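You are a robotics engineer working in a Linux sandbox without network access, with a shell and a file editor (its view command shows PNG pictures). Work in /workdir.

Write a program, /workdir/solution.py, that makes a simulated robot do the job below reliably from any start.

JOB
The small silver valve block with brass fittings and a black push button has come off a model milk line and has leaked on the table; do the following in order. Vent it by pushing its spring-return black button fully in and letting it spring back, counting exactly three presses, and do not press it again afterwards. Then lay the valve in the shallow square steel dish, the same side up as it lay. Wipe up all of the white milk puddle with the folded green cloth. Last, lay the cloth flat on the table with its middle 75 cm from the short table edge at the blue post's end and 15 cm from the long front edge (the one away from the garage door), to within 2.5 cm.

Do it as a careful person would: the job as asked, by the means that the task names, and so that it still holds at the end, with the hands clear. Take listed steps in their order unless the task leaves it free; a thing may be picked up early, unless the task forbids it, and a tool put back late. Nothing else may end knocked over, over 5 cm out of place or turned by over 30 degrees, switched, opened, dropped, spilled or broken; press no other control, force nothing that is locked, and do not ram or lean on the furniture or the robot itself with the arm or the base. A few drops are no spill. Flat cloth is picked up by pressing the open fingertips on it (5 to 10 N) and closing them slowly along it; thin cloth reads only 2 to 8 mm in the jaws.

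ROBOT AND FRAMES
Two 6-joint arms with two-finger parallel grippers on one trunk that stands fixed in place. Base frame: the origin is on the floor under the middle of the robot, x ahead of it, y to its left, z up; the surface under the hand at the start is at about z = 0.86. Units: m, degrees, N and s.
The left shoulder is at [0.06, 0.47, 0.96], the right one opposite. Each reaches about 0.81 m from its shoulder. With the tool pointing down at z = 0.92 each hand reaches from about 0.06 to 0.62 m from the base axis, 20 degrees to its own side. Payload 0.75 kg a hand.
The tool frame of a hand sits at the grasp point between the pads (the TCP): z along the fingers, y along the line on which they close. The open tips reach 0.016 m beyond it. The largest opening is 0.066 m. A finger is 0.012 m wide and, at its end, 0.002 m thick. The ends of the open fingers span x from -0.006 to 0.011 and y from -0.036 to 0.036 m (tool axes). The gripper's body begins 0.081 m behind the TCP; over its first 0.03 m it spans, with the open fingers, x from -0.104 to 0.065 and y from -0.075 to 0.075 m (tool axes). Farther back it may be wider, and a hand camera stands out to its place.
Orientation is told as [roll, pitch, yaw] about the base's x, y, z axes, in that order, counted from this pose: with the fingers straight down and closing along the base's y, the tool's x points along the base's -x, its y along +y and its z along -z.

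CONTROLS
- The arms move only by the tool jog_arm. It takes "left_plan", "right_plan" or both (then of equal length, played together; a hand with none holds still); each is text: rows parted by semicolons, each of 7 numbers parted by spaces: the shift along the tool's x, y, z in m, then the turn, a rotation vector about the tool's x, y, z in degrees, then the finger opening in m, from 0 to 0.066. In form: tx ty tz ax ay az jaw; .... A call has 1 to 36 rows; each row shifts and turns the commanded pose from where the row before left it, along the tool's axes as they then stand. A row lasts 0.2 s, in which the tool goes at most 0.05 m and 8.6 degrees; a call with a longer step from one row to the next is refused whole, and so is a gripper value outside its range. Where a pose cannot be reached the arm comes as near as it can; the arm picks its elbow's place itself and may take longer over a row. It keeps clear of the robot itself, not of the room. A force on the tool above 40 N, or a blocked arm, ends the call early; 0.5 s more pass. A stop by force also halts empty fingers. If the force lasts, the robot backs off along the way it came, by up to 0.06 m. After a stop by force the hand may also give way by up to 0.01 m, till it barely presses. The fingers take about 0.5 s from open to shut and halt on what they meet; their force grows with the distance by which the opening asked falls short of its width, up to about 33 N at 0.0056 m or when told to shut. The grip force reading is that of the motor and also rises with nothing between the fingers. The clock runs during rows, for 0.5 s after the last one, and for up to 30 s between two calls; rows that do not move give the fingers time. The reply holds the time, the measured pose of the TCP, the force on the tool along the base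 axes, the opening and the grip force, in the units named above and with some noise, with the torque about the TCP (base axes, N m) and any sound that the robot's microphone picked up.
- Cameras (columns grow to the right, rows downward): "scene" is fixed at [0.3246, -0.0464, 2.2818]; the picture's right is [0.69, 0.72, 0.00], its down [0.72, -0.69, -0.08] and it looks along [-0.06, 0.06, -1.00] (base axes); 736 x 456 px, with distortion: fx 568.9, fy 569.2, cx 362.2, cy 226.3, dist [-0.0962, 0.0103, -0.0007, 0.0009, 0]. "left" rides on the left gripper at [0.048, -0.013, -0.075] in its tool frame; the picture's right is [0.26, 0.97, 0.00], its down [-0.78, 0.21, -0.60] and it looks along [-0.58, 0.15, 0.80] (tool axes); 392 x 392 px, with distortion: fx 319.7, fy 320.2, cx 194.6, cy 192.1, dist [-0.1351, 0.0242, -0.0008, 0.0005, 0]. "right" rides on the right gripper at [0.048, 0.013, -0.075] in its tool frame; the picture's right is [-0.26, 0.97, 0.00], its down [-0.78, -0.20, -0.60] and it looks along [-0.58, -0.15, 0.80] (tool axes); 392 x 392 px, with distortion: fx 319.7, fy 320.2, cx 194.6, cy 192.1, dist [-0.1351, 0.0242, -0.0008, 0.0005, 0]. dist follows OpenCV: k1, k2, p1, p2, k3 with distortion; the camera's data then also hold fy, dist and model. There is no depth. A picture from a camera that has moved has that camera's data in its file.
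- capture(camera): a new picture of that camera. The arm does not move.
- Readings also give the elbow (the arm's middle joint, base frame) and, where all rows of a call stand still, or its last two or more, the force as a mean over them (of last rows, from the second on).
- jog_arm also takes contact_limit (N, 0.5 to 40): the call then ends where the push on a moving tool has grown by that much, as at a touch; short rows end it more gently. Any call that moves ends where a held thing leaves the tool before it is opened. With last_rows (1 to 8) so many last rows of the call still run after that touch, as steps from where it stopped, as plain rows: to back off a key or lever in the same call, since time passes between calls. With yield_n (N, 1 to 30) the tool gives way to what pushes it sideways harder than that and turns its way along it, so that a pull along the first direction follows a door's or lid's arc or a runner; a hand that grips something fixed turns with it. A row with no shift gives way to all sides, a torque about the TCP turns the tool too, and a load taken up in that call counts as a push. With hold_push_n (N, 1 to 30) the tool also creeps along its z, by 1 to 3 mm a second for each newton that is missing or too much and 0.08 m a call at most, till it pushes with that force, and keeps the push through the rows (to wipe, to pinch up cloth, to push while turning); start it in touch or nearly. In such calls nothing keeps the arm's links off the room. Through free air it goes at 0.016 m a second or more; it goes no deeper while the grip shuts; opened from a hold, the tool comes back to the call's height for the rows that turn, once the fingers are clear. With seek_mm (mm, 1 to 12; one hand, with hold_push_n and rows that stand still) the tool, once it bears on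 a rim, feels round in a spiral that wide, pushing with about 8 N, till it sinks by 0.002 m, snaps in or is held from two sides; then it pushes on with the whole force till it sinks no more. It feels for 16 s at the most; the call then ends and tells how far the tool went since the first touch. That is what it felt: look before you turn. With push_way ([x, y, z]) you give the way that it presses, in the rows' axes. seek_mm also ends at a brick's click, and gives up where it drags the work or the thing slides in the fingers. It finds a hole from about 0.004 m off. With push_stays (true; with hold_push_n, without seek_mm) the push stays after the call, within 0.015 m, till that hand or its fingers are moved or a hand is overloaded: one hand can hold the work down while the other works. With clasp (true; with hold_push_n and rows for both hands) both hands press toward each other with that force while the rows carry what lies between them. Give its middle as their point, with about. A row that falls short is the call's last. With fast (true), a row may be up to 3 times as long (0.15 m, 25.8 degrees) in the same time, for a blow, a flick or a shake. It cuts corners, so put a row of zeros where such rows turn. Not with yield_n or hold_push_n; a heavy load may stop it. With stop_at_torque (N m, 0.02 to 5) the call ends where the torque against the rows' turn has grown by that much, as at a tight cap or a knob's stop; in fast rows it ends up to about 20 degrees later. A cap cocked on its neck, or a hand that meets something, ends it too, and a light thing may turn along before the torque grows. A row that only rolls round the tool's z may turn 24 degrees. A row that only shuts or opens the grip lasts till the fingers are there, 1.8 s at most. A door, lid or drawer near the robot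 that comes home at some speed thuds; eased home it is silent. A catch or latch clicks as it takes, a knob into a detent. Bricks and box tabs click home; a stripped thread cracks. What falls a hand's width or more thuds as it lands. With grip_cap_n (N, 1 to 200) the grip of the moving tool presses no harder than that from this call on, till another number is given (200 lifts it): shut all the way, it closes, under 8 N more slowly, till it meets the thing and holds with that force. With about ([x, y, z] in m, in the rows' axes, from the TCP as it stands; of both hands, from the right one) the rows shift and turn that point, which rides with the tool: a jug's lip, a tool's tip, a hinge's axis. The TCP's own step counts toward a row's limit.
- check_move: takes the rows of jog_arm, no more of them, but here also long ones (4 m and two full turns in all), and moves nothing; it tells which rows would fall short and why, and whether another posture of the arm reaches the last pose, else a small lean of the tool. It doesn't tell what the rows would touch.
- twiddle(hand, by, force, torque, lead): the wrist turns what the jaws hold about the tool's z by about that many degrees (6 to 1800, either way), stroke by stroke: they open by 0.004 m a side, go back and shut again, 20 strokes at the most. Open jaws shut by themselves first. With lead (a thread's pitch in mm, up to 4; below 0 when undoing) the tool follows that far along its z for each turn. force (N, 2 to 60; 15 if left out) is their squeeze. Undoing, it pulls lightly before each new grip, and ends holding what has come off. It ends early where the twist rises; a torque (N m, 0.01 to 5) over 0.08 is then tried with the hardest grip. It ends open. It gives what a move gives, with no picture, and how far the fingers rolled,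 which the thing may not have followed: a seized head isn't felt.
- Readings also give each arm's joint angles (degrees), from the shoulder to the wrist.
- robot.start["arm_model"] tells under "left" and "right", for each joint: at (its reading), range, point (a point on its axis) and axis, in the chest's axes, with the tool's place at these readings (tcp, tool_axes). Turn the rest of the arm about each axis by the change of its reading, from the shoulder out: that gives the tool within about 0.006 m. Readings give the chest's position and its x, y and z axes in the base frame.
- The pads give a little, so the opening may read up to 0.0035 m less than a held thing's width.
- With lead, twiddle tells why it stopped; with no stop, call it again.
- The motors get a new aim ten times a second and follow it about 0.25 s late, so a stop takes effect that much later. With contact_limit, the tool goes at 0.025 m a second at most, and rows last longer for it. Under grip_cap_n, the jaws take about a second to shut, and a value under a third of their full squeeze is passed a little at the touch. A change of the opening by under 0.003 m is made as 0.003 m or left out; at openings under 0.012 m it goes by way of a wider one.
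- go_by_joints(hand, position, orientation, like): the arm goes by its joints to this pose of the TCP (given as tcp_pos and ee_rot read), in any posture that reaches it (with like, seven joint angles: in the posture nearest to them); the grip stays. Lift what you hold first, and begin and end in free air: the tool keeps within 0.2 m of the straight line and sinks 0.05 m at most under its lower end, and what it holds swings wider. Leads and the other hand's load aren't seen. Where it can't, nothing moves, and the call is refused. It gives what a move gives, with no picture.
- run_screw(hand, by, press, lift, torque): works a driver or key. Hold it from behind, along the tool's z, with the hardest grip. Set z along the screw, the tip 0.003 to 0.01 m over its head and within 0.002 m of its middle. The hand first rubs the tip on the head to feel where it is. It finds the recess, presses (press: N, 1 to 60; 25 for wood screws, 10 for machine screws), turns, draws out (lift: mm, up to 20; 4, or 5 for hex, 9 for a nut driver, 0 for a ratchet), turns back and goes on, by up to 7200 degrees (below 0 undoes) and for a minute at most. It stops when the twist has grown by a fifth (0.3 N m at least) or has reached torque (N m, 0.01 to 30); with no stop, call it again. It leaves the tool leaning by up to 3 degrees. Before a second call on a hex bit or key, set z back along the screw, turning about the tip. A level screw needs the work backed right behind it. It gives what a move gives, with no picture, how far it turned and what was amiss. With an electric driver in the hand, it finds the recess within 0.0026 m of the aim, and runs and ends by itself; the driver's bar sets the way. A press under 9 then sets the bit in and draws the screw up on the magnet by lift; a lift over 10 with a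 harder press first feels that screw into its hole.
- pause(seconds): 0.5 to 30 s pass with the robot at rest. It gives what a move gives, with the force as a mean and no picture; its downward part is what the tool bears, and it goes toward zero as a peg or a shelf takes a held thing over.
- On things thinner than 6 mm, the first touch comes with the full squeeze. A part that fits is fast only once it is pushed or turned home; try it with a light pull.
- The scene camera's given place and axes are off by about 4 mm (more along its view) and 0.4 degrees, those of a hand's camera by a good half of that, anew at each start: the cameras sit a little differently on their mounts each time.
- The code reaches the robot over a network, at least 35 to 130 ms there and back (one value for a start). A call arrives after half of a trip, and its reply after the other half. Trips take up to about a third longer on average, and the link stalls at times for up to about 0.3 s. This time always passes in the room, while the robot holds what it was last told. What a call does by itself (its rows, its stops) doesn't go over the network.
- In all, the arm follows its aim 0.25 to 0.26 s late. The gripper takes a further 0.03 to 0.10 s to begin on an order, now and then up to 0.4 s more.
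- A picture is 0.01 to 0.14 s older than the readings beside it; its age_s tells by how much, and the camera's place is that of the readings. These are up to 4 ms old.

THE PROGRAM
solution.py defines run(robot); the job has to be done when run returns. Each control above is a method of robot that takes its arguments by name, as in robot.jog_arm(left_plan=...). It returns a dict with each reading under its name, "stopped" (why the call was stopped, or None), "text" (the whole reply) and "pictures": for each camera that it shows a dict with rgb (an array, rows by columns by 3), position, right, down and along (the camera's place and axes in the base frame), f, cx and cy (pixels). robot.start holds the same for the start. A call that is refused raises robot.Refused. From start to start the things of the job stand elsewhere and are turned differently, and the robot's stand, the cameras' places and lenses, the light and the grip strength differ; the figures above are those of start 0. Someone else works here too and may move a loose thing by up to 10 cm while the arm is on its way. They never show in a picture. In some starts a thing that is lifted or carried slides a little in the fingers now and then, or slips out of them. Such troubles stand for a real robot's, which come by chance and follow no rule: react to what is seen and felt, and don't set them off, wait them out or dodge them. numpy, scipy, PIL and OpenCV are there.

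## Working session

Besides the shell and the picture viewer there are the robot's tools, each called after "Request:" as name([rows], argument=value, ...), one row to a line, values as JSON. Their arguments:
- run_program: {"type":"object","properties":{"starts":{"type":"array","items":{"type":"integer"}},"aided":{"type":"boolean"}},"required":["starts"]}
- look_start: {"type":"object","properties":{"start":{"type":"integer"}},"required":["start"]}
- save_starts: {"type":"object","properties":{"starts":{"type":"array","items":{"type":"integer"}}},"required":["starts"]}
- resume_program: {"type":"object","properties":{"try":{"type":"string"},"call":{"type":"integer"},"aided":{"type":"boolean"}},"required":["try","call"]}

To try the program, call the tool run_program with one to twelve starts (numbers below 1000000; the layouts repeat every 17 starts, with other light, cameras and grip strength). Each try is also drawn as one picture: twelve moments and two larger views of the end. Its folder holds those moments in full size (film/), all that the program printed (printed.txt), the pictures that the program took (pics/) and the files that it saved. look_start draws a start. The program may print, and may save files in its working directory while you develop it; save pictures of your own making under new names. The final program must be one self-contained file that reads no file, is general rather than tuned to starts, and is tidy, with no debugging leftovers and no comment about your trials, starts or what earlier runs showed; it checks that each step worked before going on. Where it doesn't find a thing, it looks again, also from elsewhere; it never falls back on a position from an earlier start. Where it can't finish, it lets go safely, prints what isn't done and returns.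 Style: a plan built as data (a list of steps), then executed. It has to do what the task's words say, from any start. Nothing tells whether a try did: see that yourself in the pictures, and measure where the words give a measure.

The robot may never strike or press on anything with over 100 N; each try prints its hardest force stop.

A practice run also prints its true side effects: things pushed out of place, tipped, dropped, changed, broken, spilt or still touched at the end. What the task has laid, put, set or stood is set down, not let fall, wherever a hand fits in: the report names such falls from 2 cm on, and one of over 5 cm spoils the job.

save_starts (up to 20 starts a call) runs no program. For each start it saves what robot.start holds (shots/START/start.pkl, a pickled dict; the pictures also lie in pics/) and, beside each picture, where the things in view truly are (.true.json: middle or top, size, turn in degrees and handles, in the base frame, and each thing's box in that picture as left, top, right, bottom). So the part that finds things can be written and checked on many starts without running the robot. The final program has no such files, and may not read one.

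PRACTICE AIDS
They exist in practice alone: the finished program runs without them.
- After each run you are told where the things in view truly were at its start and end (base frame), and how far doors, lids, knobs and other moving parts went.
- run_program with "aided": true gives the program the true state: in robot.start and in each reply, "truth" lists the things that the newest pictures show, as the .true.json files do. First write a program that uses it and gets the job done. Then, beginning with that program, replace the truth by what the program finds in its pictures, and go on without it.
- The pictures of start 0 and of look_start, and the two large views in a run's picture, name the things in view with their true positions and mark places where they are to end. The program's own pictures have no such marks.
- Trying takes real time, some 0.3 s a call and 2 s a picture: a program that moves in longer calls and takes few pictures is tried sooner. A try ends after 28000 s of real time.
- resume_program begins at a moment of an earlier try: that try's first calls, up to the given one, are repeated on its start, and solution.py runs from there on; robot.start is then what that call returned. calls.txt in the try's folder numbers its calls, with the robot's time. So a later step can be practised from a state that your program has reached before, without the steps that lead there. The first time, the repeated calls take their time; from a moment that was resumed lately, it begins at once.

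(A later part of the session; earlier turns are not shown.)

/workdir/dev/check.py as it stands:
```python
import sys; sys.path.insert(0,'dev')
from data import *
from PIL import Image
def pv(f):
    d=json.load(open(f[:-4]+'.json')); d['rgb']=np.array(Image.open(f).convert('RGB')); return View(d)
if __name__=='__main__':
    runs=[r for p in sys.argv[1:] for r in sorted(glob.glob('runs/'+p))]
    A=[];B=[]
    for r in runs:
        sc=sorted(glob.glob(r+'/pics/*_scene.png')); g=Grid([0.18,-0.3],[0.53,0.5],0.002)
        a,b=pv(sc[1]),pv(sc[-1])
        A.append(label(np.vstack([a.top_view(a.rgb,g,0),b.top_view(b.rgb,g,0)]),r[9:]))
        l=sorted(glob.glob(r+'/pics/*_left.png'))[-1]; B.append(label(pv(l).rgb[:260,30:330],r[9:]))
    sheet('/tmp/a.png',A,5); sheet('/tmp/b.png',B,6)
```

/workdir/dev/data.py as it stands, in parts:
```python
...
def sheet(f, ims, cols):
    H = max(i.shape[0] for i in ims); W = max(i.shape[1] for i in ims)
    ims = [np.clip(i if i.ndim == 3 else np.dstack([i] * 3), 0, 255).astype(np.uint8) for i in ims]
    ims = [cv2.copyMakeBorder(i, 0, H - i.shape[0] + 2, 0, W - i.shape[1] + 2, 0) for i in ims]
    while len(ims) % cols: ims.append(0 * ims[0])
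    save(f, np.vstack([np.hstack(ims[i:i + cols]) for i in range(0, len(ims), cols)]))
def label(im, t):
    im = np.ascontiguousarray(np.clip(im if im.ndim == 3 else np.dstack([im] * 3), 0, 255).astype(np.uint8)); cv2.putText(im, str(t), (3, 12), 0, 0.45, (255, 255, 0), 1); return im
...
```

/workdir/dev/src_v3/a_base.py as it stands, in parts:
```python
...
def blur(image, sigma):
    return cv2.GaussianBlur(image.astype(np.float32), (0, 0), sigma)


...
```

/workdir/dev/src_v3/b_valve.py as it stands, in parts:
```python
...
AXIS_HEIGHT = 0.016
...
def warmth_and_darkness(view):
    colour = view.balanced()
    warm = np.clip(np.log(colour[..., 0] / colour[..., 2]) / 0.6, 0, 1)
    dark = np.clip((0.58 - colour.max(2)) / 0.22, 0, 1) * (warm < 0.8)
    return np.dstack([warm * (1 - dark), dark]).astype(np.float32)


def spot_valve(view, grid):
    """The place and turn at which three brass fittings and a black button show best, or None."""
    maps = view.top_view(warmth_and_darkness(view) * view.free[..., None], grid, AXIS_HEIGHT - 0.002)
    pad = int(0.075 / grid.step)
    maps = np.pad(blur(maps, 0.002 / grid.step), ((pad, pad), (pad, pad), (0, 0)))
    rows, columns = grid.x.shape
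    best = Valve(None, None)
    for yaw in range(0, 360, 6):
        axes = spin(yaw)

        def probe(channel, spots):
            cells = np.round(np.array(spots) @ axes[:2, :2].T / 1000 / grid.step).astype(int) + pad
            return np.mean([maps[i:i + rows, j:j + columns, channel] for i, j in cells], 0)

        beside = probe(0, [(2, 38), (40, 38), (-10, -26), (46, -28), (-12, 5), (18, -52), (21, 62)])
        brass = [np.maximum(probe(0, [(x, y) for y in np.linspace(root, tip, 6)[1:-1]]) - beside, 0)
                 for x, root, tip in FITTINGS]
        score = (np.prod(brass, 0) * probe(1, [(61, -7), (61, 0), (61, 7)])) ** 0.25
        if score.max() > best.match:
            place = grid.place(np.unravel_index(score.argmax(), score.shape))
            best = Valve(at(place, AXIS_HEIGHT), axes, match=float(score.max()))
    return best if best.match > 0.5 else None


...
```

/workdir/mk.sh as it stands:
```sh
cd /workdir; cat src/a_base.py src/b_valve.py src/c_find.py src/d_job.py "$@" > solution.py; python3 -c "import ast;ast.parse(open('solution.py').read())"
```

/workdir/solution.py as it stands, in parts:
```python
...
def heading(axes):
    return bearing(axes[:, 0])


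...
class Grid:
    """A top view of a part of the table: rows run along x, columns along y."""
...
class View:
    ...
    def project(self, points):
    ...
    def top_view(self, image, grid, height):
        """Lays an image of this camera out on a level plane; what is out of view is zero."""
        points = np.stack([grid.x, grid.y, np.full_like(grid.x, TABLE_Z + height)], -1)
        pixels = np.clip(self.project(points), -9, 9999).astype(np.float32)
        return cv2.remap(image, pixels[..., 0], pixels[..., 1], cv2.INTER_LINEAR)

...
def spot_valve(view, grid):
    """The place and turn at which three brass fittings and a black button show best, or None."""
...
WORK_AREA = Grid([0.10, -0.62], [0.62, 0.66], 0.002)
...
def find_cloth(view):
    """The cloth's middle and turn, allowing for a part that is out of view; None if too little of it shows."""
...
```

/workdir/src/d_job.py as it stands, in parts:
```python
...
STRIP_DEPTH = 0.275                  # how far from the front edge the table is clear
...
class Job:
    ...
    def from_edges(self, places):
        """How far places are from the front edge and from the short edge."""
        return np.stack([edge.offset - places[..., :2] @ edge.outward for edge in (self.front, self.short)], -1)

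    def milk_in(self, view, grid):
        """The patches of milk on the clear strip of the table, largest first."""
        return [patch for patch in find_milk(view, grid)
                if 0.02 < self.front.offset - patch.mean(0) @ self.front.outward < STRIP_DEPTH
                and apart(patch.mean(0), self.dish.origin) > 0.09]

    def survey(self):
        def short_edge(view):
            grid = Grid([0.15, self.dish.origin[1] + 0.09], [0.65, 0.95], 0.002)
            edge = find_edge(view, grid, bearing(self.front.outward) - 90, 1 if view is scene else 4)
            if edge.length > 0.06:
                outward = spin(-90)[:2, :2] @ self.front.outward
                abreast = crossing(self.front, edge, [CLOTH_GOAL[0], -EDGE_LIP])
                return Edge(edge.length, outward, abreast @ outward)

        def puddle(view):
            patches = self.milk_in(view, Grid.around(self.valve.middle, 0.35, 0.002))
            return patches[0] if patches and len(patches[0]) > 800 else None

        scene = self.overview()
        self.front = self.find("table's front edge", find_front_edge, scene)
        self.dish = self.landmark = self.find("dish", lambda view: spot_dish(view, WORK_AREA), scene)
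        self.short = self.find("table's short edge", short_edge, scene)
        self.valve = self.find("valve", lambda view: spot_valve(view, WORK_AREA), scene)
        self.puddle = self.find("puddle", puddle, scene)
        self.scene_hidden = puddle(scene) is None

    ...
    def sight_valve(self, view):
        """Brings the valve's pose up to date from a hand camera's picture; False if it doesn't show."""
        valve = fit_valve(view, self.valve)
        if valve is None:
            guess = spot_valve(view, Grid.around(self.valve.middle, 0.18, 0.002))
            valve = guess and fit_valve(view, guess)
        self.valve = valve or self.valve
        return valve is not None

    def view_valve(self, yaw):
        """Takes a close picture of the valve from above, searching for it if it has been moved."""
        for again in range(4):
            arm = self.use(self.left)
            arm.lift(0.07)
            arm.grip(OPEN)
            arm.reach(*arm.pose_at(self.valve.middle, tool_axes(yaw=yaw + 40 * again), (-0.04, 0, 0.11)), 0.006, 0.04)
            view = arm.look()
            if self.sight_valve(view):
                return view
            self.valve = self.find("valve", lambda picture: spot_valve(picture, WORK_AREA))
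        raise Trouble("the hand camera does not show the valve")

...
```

View /tmp/s163.png

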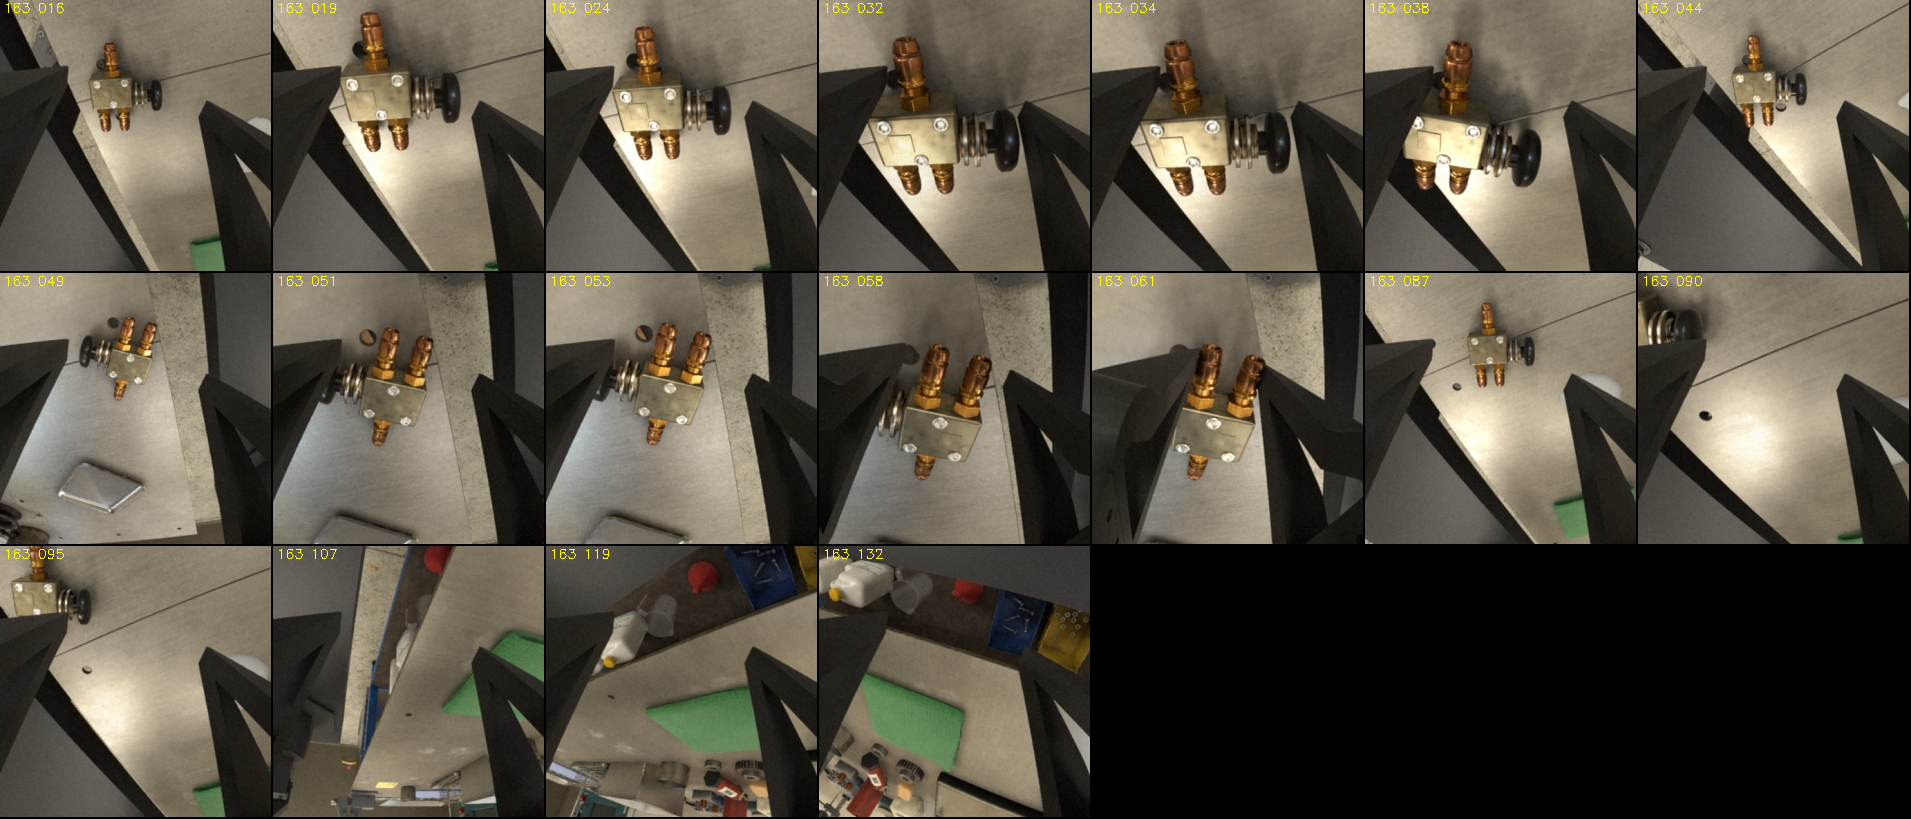

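View /tmp/s165.png

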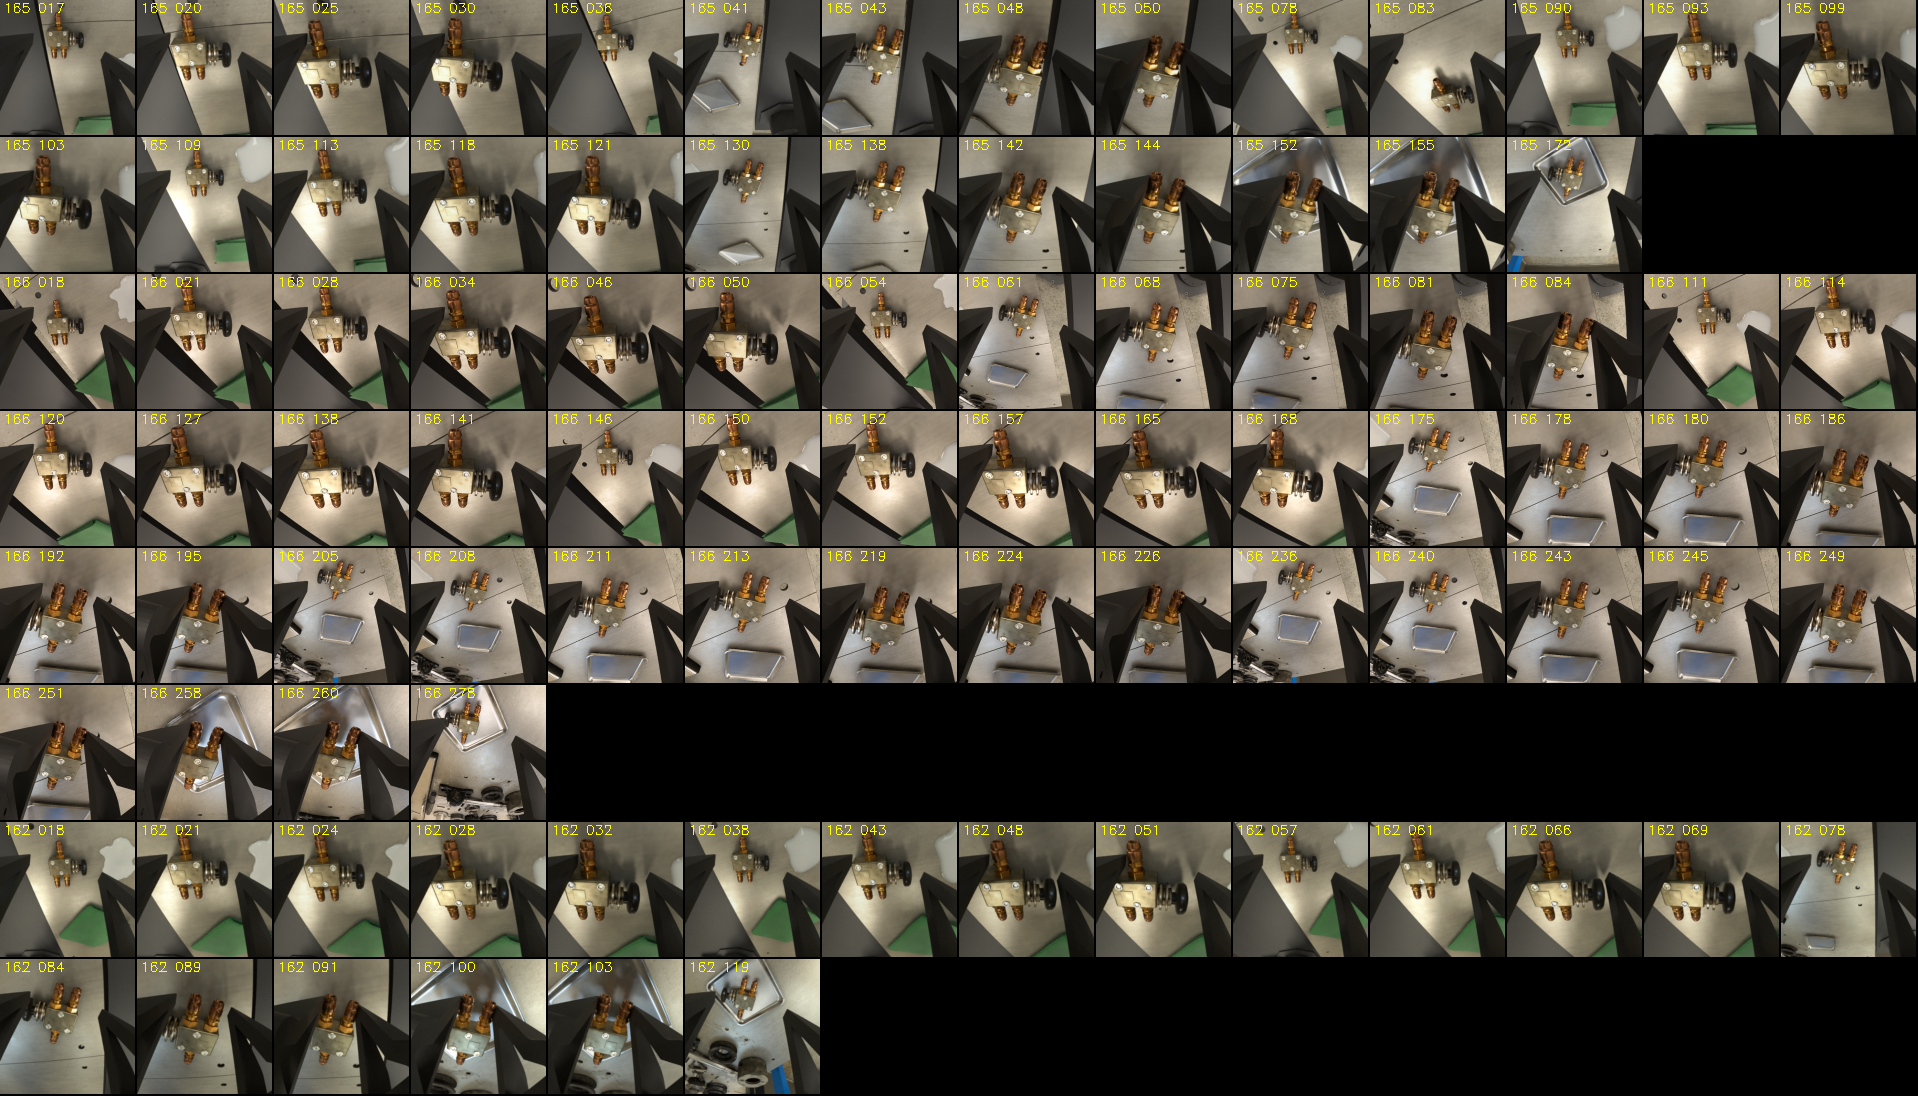

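```bash
cd /workdir && cat dev/data.py; cat > /tmp/t.py <<'E'
import sys; sys.path.insert(0,'dev')
from check import *
ims=[]
for n in (9,100):
    v=pv('runs/060_start163/pics/%03d_scene.png'%n)
    s=spot_valve(v,WORK_AREA); t=spot_valve(v,Grid([0.2,0],[0.5,0.4],0.002))
    print(n,s.middle,heading(s.axes),s.match,'| true-ish',t and (t.middle,heading(t.axes),t.match))
    im=v.rgb.copy(); cv2.circle(im,tuple(int(x) for x in v.project(s.middle)),22,(255,0,255),1)
    ims.append(label(cv2.resize(im,None,fx=1.3,fy=1.3),str(n)))
sheet('/tmp/a.png',ims,2)
ims=[]
g=Grid([0.15,-0.4],[0.55,0.2],0.0015)
for f in sorted(glob.glob('runs/060_start162/pics/*_scene.png'))[1:]:
    v=pv(f); c=find_cloth(v); print(f[-13:],c)
    ims.append(label(v.top_view(v.rgb,g,0),f[-13:-10]))
sheet('/tmp/b.png',ims,5)
E
python3 /tmp/t.py; sed -n 452,610p solution.py
```

```text
import pickle, json, glob, numpy as np, cv2
np.set_printoptions(precision=4, suppress=True, linewidth=190)
def shot(s):
    d = pickle.load(open(f'shots/{s}/start.pkl', 'rb'))
    T = {}
    for k in (s, s % 17, s % 17 + 17):
        for cam in ('left', 'right', 'scene'):
            t = json.load(open(f'shots/{k}/pics/000_{cam}.true.json')); t = t if isinstance(t, list) else t.get('things', t)
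            for x in t: T.setdefault(x['name'], x)
    return d['pictures']['scene'], T
def save(f, im): cv2.imwrite(f, cv2.cvtColor(np.clip(im, 0, 255).astype(np.uint8), cv2.COLOR_RGB2BGR))
def sheet(f, ims, cols):
    H = max(i.shape[0] for i in ims); W = max(i.shape[1] for i in ims)
    ims = [np.clip(i if i.ndim == 3 else np.dstack([i] * 3), 0, 255).astype(np.uint8) for i in ims]
    ims = [cv2.copyMakeBorder(i, 0, H - i.shape[0] + 2, 0, W - i.shape[1] + 2, 0) for i in ims]
    while len(ims) % cols: ims.append(0 * ims[0])
    save(f, np.vstack([np.hstack(ims[i:i + cols]) for i in range(0, len(ims), cols)]))
def label(im, t):
    im = np.ascontiguousarray(np.clip(im if im.ndim == 3 else np.dstack([im] * 3), 0, 255).astype(np.uint8)); cv2.putText(im, str(t), (3, 12), 0, 0.45, (255, 255, 0), 1); return im
def src():
    g = {'__name__': 'data'}
    for f in 'a_base b_valve c_find d_job'.split(): exec(compile(open(f'/workdir/src/{f}.py').read(), f, 'exec'), g)
    return {k: v for k, v in g.items() if not k.startswith('__')}, g
_S, G = src(); globals().update(_S)
def lv(f):
    d = pickle.load(open(glob.glob(f)[0], 'rb')); v = View.__new__(View); v.__dict__.update(d['view']); v.rgb = v.rgb.astype(np.float32); v.free = v.free.astype(np.float32); v.d = d
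    return v
def masked(v):
    im = v.rgb.copy(); e = cv2.morphologyEx(v.free, cv2.MORPH_GRADIENT, np.ones((2, 2))) > 0.5; im[e] = (0, 255, 255); return im
def erot(R): return Rotation.from_matrix(R).as_euler('xyz', degrees=True).round(1)
def draw_dish(im, v, d, col=(255, 0, 0)):
    for a, z, _ in DISH_BORDERS:
        P = d.origin + np.array([[a, a, z], [a, -a, z], [-a, -a, z], [-a, a, z], [a, a, z]]) @ d.axes.T
        for u in v.project(np.vstack([np.linspace(p, q, 12) for p, q in zip(P, P[1:])])): cv2.circle(im, tuple(int(k) for k in np.round(u)), 1, col, -1)
    return im
def true_valve(T):
    T = T['push-button air valve']; ax = spin(T['yaw'] - 90); return Valve(np.array(T['centre']) + [0, 0, 0.002] - ax @ [0.0265, 0.0048, 0], ax)
def true_dish(T):
    T = T['square weighing dish']; return Dish(at(T['centre'], 0), spin(T['yaw']), 1)
9 [0.2853 0.1584 0.876 ] -12.000000000000032 0.9082168340682983 | true-ish (array([0.2853, 0.1584, 0.876 ]), np.float64(-12.000000000000032), 0.9082168340682983)
100 [ 0.2124 -0.2001  0.876 ] -149.99999999999997 0.8978539705276489 | true-ish (array([0.2866, 0.2101, 0.876 ]), np.float64(-30.00000000000003), 0.8616840839385986)
010_scene.png Cloth(middle=array([ 0.3098, -0.2153]), yaw=np.float32(-40.29814))
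124_scene.png Cloth(middle=array([ 0.3099, -0.2153]), yaw=np.float32(-40.24984))
144_scene.png Cloth(middle=array([ 0.3161, -0.1922]), yaw=np.float32(-35.241367))
171_scene.png Cloth(middle=array([ 0.3364, -0.1967]), yaw=np.float32(44.15517))
190_scene.png Cloth(middle=array([ 0.345 , -0.1178]), yaw=np.float32(34.770008))
209_scene.png Cloth(middle=array([ 0.3375, -0.119 ]), yaw=np.float32(34.467674))
229_scene.png Cloth(middle=array([ 0.3342, -0.1184]), yaw=np.float32(34.188465))
247_scene.png Cloth(middle=array([ 0.3348, -0.119 ]), yaw=np.float32(33.71966))
265_scene.png Cloth(middle=array([ 0.3365, -0.1197]), yaw=np.float32(33.231243))
283_scene.png Cloth(middle=array([ 0.334 , -0.1182]), yaw=np.float32(32.831852))

Edge = namedtuple("Edge", "length outward offset")
Dish = namedtuple("Dish", "origin axes match")
Cloth = namedtuple("Cloth", "middle yaw")


def find_edge(view, grid, facing, leeway):
    """The longest straight border of the smooth, bright table top that faces about this way."""
    blue = np.log(blur(view.top_view(view.rgb, grid, 0)[..., 2], 0.8) + 5)
    valid = cv2.erode(view.top_view(view.free, grid, 0), disc(5)) > 0.99

    def beside(image, cells):
        return ndimage.shift(image, np.round(-cells * spin(facing)[:2, 0]), order=0, mode="nearest")

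    grain = beside(blur(np.abs(blue - blur(blue, 2.0)), 2.5), -12)
    bright = beside(blue, -4) > np.percentile(blue, 98) - 0.9
    step = beside(blue, -1) - beside(blue, 1)
    crest = (step >= beside(step, 1)) & (step > beside(step, -1))
    evidence = np.clip(step / 0.03 - 1, 0, 1) * np.clip(2 - grain / 0.006, 0, 1) * crest * bright * valid
    spots, weights = grid.place(np.argwhere(evidence > 0)), evidence[evidence > 0] * grid.step
    edges = []
    for yaw in np.arange(facing - leeway, facing + leeway + 0.01, 0.2):
        outward = spin(yaw)[:2, 0]
        lengths, offsets = np.histogram(spots @ outward, 4000, (-2, 2), weights=weights)
        lengths = np.convolve(lengths, [0.4, 0.8, 0.95, 1, 0.95, 0.8, 0.4], "same")
        edges.append(Edge(lengths.max(), outward, offsets[lengths.argmax()] + 0.0005))
    return max(edges, key=lambda edge: edge.length)


def find_front_edge(view):
    edge = find_edge(view, Grid([0.08, -0.6], [0.4, 0.7], 0.002), 180, 8)
    return edge if edge.length > 0.15 else None


def crossing(one, other, distances):
    """The place that lies so far inside two edges."""
    return np.linalg.solve([one.outward, other.outward], np.subtract([one.offset, other.offset], distances))


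def spot_dish(view, grid):
    """The place and turn at which a square rim of the dish's size shows best, or None."""
    level = np.log(view.top_view(view.rgb, grid, DISH_RIM - 0.004).mean(2) + 30)
    valid = cv2.erode(view.top_view(view.free, grid, DISH_RIM - 0.004), disc(2)) > 0.99
    bright = np.clip((level - np.percentile(level, 90) + 0.8) / 0.3, 0, 1) * valid + ~valid
    layers = np.dstack([level, valid, bright]).astype(np.float32)
    size = int(np.hypot(*level.shape))
    half, band, run, side = (round(length / grid.step) for length in (0.055, 0.014, 0.022, 0.09))
    best = Dish(None, None, 0.0)
    for yaw in range(0, 90, 3):
        axes = spin(yaw)[:2, :2]
        corner = np.array(level.shape) / 2 - axes @ [size / 2, size / 2]
        turned = cv2.warpAffine(layers, np.c_[axes[::-1, ::-1], corner[::-1]], (size, size),
                                flags=cv2.INTER_LINEAR | cv2.WARP_INVERSE_MAP)
        seen = cv2.erode(turned[..., 1], disc(1)) > 0.99
        slopes = np.gradient(turned[..., 0]) * seen
        score = ndimage.uniform_filter(turned[..., 2], side)
        for axis in (0, 1):
            across = ndimage.uniform_filter1d(np.tanh(slopes[axis] / 0.05), run, 1 - axis)
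            along = ndimage.uniform_filter1d(np.tanh(slopes[1 - axis] / 0.05), run, 1 - axis)
            lines = np.where(seen, np.abs(across) - np.abs(along) - 0.06, 0.1)
            lines = np.maximum(ndimage.uniform_filter(lines, np.roll([band, side], axis)), 0.003)
            score = score * (np.roll(lines, half, axis) * np.roll(lines, -half, axis)) ** 0.25
        if score.max() > best.match:
            place = grid.place(corner + axes @ np.unravel_index(score.argmax(), score.shape))
            best = Dish(at(place, 0), spin(yaw), float(score.max()))
    return best if best.match > 0.2 else None


def fit_dish(view, guess):
    """Refines a guess in a hand camera's picture, where the walls show darker than floor and rim.

    Black things, which no wall is, are left out. Gives None unless two walls that meet are there.
    """
    per_mm = view.focal[0] / np.linalg.norm(guess.origin - view.eye) / 1000
    level = blur(np.log(view.rgb.mean(2) + 30), max(0.5, per_mm))
    black = (level < np.percentile(level, [15, 85]) @ [0.7, 0.3]).astype(np.uint8)
    layers = np.dstack([level, view.free * (cv2.dilate(black, disc(round(4 * per_mm))) == 0)])
    points = np.array([spin(yaw) @ [half + 0.0015 * sign * wall, along, height]
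                       for sign in (-1, 1) for yaw in (0, 180, 90, 270) for half, height, wall in DISH_BORDERS
                       for along in np.linspace(-0.046, 0.046, 12)]) @ guess.axes.T

    def poses(by):
        """Origins and turns from columns of two shifts and three angles, in units of their spread."""
        return guess.origin + 0.012 * by[:2].T @ np.eye(2, 3), turn(by[2:].T * [3, 3, 7])

    def contrasts(by):
        origins, turns = poses(by)
        pixels = view.project(points @ turns.transpose(0, 2, 1) + origins[:, None]).astype(np.float32)
        light, wall = np.split(cv2.remap(layers, pixels, None, cv2.INTER_LINEAR), 2, 1)
        return np.tanh((light[..., 0] - wall[..., 0]) / 0.15), light[..., 1] * wall[..., 1] > 0.99

    def cost(by):
        contrast, seen = contrasts(by)
        return 0.006 * (by ** 2).sum(0) - np.where(seen, contrast, 0.3).mean(1)

    best = optimize.differential_evolution(
        cost, [(-2.7, 2.7)] * 5, strategy="rand1bin", maxiter=150, popsize=48, mutation=0.5,
        recombination=0.9, seed=0, polish=False, vectorized=True, updating="deferred").x
    contrast, seen = np.reshape(contrasts(best[:, None]), (2, 2, -1))
    match = ((contrast * seen).sum(1) / (seen.sum(1) + 3)).min()
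    origin, turned = poses(best)
    return Dish(origin, turned @ guess.axes, match) if match > 0.35 else None


def sight_dish(view, near):
    """The dish anywhere in a hand camera's picture, or None."""
    guess = spot_dish(view, Grid.around(near, 0.22, 0.002))
    return guess and fit_dish(view, guess)


def green_cells(view, grid, height):
    colour = view.top_view(view.balanced(), grid, height) + 1e-3
    return colour[..., 1] > 1.25 * np.maximum(colour[..., 0], colour[..., 2] / 1.1)


def find_cloth(view):
    """The cloth's middle and turn, allowing for a part that is out of view; None if too little of it shows."""
    labels, count = ndimage.label(ndimage.binary_opening(green_cells(view, WORK_AREA, CLOTH_TOP), disc(2)))
    if count == 0:
        return None
    seen = labels == 1 + np.bincount(labels.ravel())[1:].argmax()
    hidden = view.top_view(view.free, WORK_AREA, CLOTH_TOP) < 0.99
    slope = np.gradient(blur(seen, 2.0)) * ~ndimage.binary_dilation(hidden, disc(4))
    yaw = np.angle(np.sum((slope[0] + 1j * slope[1]) ** 4), deg=True) / 4
    places, whole = np.dstack([WORK_AREA.x, WORK_AREA.y]), seen
    for _ in range(6):
        beside = np.abs((places - places[whole].mean(0)) @ spin(yaw)[:2, :2]).max(2)
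        whole = seen | hidden & (beside < 0.95 * CLOTH_HALF)
    cells = (2 * CLOTH_HALF / WORK_AREA.step) ** 2
    return Cloth(places[whole].mean(0), yaw) if seen.sum() > 0.6 * cells and whole.sum() > 0.72 * cells else None


def shows_cloth(view, cloth):
    """Whether a hand camera's picture has the cloth about where it was seen before."""
    grid = Grid.around(cloth.middle, 0.16, 0.004)
    cells = np.argwhere(view.top_view(view.free, grid, CLOTH_TOP) > 0.99)
    beyond = np.abs((grid.place(cells) - cloth.middle) @ spin(cloth.yaw)[:2, :2]).max(1) - CLOTH_HALF
    green = green_cells(view, grid, CLOTH_TOP)[tuple(cells.T)]
    wrong = np.where(green, beyond > 0.045, beyond < -0.025)
    return wrong.sum() < 0.08 * green.sum()


def find_milk(view, grid):
    """Sharply bordered patches, bluer and brighter than the table round them, as their places, largest first."""
    colour = np.log(blur(view.top_view(view.rgb, grid, 0), 1.0) + 8)
    level, blueness = colour.mean(2), colour[..., 2] - colour[..., 0]
    table = (view.top_view(view.free, grid, 0) > 0.99) & ~green_cells(view, grid, 0)
    table = ndimage.binary_erosion(table & (level > np.percentile(level, 75) - 0.55), disc(3), border_value=1)
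    milk = np.zeros_like(table)
    for _ in range(3):
        bare = table & ~ndimage.binary_dilation(milk, disc(2))
        share = blur(bare, 0.04 / grid.step) + 1e-6
        bluer, brighter = (image - blur(image * bare, 0.04 / grid.step) / share for image in (blueness, level))
        milk = ndimage.binary_opening(table & (bluer > 0.05) & (brighter > 0.06))
    labels, count = ndimage.label(milk)
    borders, steps = labels * ~ndimage.binary_erosion(milk), ndimage.morphological_gradient(blueness, 5)
    sharp = [n for n in range(1, count + 1) if np.percentile(steps[borders == n], 30) > 0.033]
    return sorted((grid.place(np.argwhere(labels == n)) for n in sharp), key=len, reverse=True)
```

View /tmp/a.png

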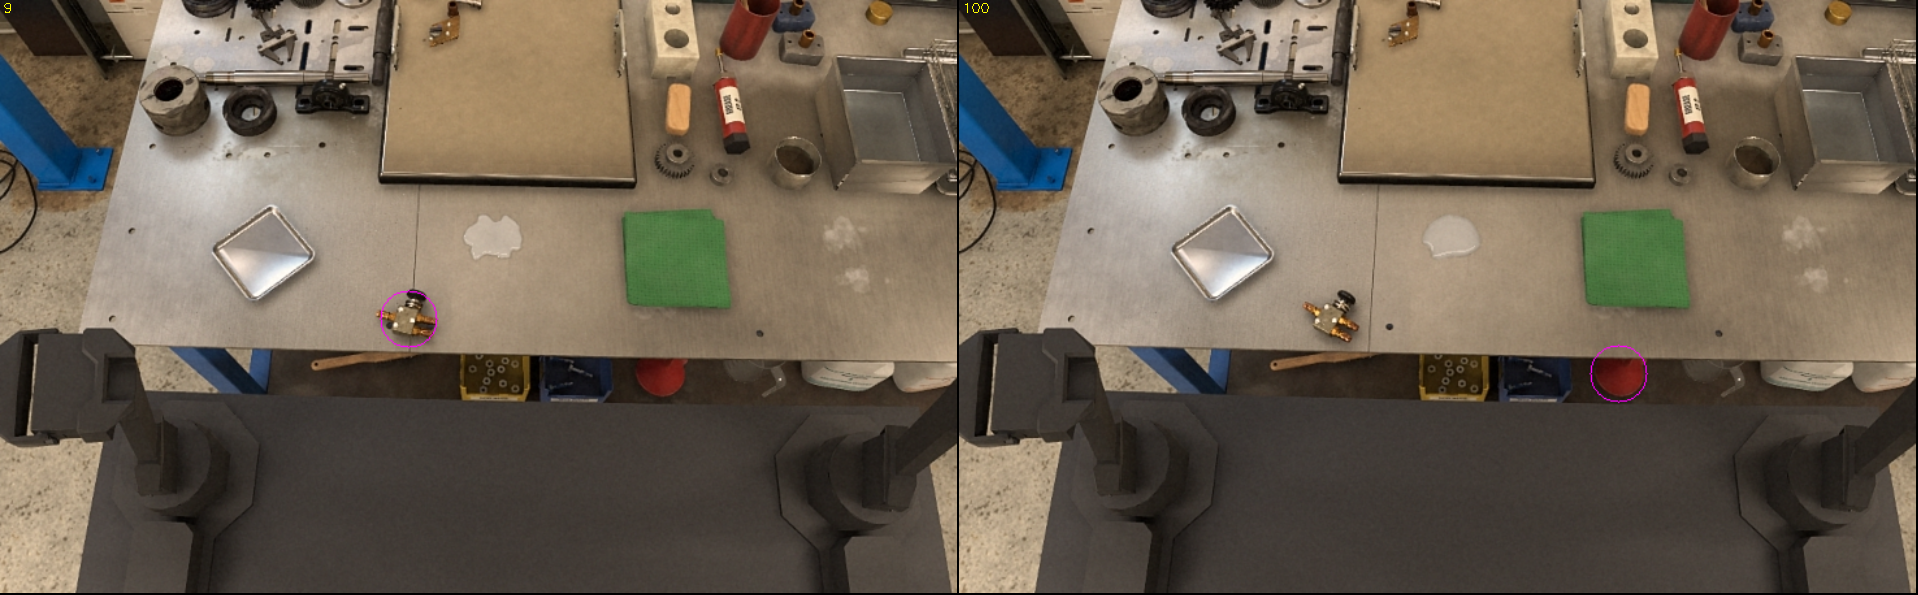

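View /tmp/b.png

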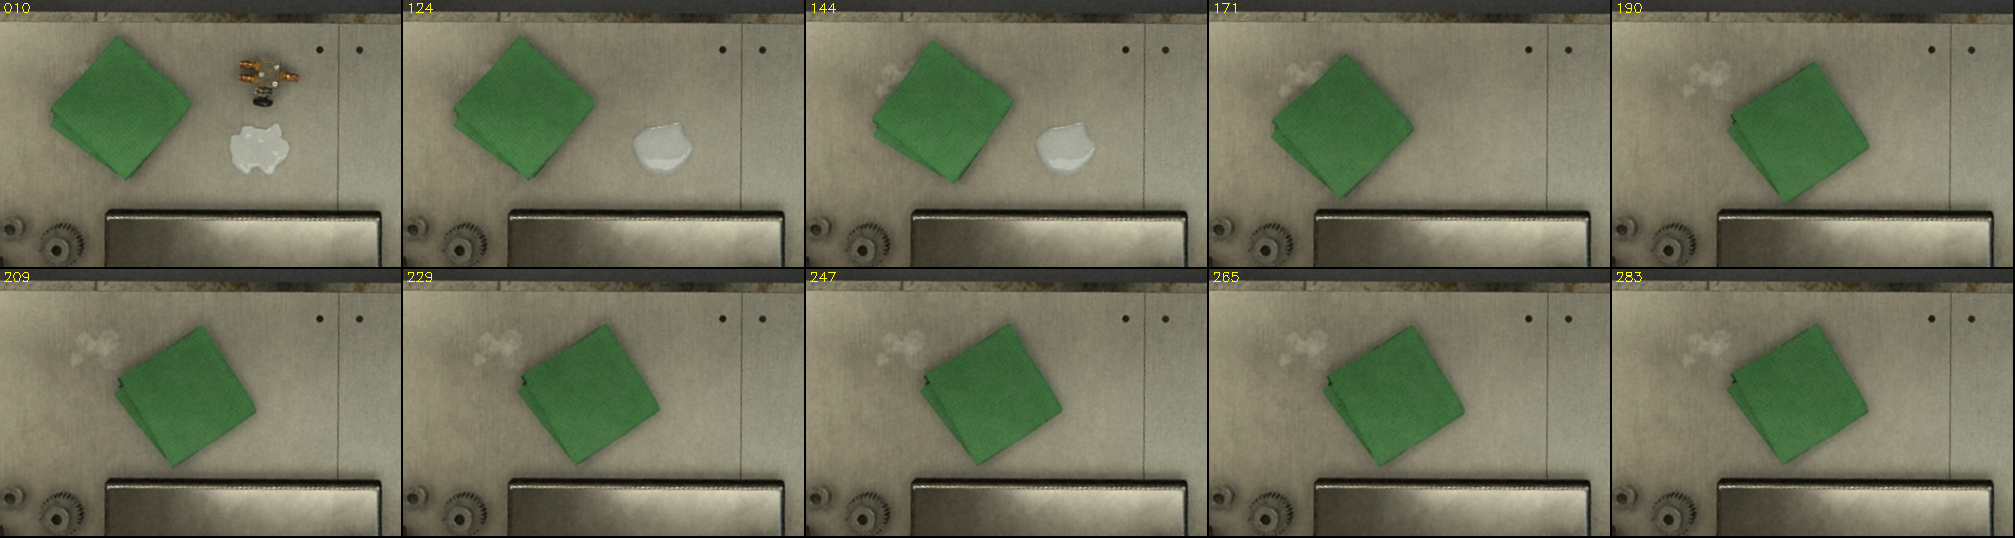

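```bash
cd /workdir && cat dev/regress.py; ls shots | wc -l; ls shots | sort -n | tr '\n' ' '; nproc; cp -r src dev/src_v5; python3 - <<'E'
p='src/b_valve.py'
s=open(p).read()
s=s.replace('''def spot_valve(view, grid):
    """The place and turn at which three brass fittings and a black button show best, or None."""
    maps = view.top_view(warmth_and_darkness(view) * view.free[..., None], grid, AXIS_HEIGHT - 0.002)
    pad = int(0.075 / grid.step)
    maps = np.pad(blur(maps, 0.002 / grid.step), ((pad, pad), (pad, pad), (0, 0)))
''','''def spot_valve(view, grid, weights):
    """The place and turn at which three brass fittings and a black button show best, or None."""
    maps = view.top_view(warmth_and_darkness(view) * view.free[..., None], grid, AXIS_HEIGHT - 0.002)
    pad = int(0.075 / grid.step)
    maps = np.pad(blur(maps * weights[..., None], 0.002 / grid.step), ((pad, pad), (pad, pad), (0, 0)))
''')
open(p,'w').write(s)
p='src/d_job.py'
s=open(p).read()
s=s.replace('''    def milk_in(self, view, grid):
''','''    def valve_in(self, view, grid=WORK_AREA):
        """The valve, or None; what shows under the table or behind its clear strip counts only half."""
        inside = self.from_edges(np.dstack([grid.x, grid.y]))
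        return spot_valve(view, grid, np.where((inside.min(2) > 0) & (inside[..., 0] < STRIP_DEPTH + 0.05), 1, 0.5))

    def milk_in(self, view, grid):
''')
s=s.replace('lambda view: spot_valve(view, WORK_AREA)','self.valve_in').replace('lambda picture: spot_valve(picture, WORK_AREA)','self.valve_in')
s=s.replace('guess = spot_valve(view, Grid.around','guess = self.valve_in(view, Grid.around')
open(p,'w').write(s)
E
grep -n "spot_valve\|valve_in" src/*.py
```

```text
import sys; sys.path.insert(0,'dev')
from check import *
import solution_v1 as O
from multiprocessing import Pool
class Hand(Exception): pass
def sv(J,view):
    j=J.__new__(J); j.left=j.right=j.front=j.short=j.landmark=None; j.overview=lambda: view
    def la(*a): raise Hand()
    j.look_from_above=la
    try: j.survey()
    except Hand: return None
    return j
def one(r):
    sc=sorted(glob.glob(r+'/pics/*_scene.png'))
    o,n=sv(O.Job,pv(sc[1])),sv(Job,pv(sc[1]))
    if not(o and n): return r[5:],'hand',bool(o),bool(n)
    g=np.abs(o.on_table(CLOTH_GOAL)-crossing(n.front,n.short,CLOTH_GOAL)).max()*1000
    c=[(O.find_cloth(pv(f)),find_cloth(pv(f))) for f in sc[1:]]
    c=max(apart(a.middle,b.middle)*1000+abs(wrap(a.yaw-b.yaw,90)) if b else 999 for a,b in c)
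    left=[len(p) for p in n.milk_in(pv(sc[-1]),Grid.around(n.puddle.mean(0),0.2,0.002))]
    if g>1.1 or c>0.5 or left or len(o.puddle)!=len(n.puddle): return r[5:],round(g,1),round(c,1),len(o.puddle),len(n.puddle),left
    return len(n.puddle)
if __name__=='__main__':
    print(Pool(4).map(one,[r for p in sys.argv[1:] for r in sorted(glob.glob('runs/'+p))]))
57
0 1 2 3 4 5 6 7 8 9 10 11 12 13 14 15 16 17 18 19 20 21 22 23 24 25 26 27 28 29 30 31 32 33 34 35 36 200 201 202 203 204 205 206 207 208 209 210 211 212 213 214 215 216 217 218 219 2
src/b_valve.py:81:def spot_valve(view, grid, weights):
src/d_job.py:81:    def valve_in(self, view, grid=WORK_AREA):
src/d_job.py:84:        return spot_valve(view, grid, np.where((inside.min(2) > 0) & (inside[..., 0] < STRIP_DEPTH + 0.05), 1, 0.5))
src/d_job.py:109:        self.valve = self.find("valve", self.valve_in, scene)
src/d_job.py:119:            guess = self.valve_in(view, Grid.around(self.valve.middle, 0.18, 0.002))
src/d_job.py:134:            self.valve = self.find("valve", self.valve_in)
src/d_job.py:288:            self.valve = self.find("valve", self.valve_in)
src/d_job.py:292:    def lay_valve_in_dish(self):
src/d_job.py:400:    ("lay the valve in the dish", Job.lay_valve_in_dish),
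```

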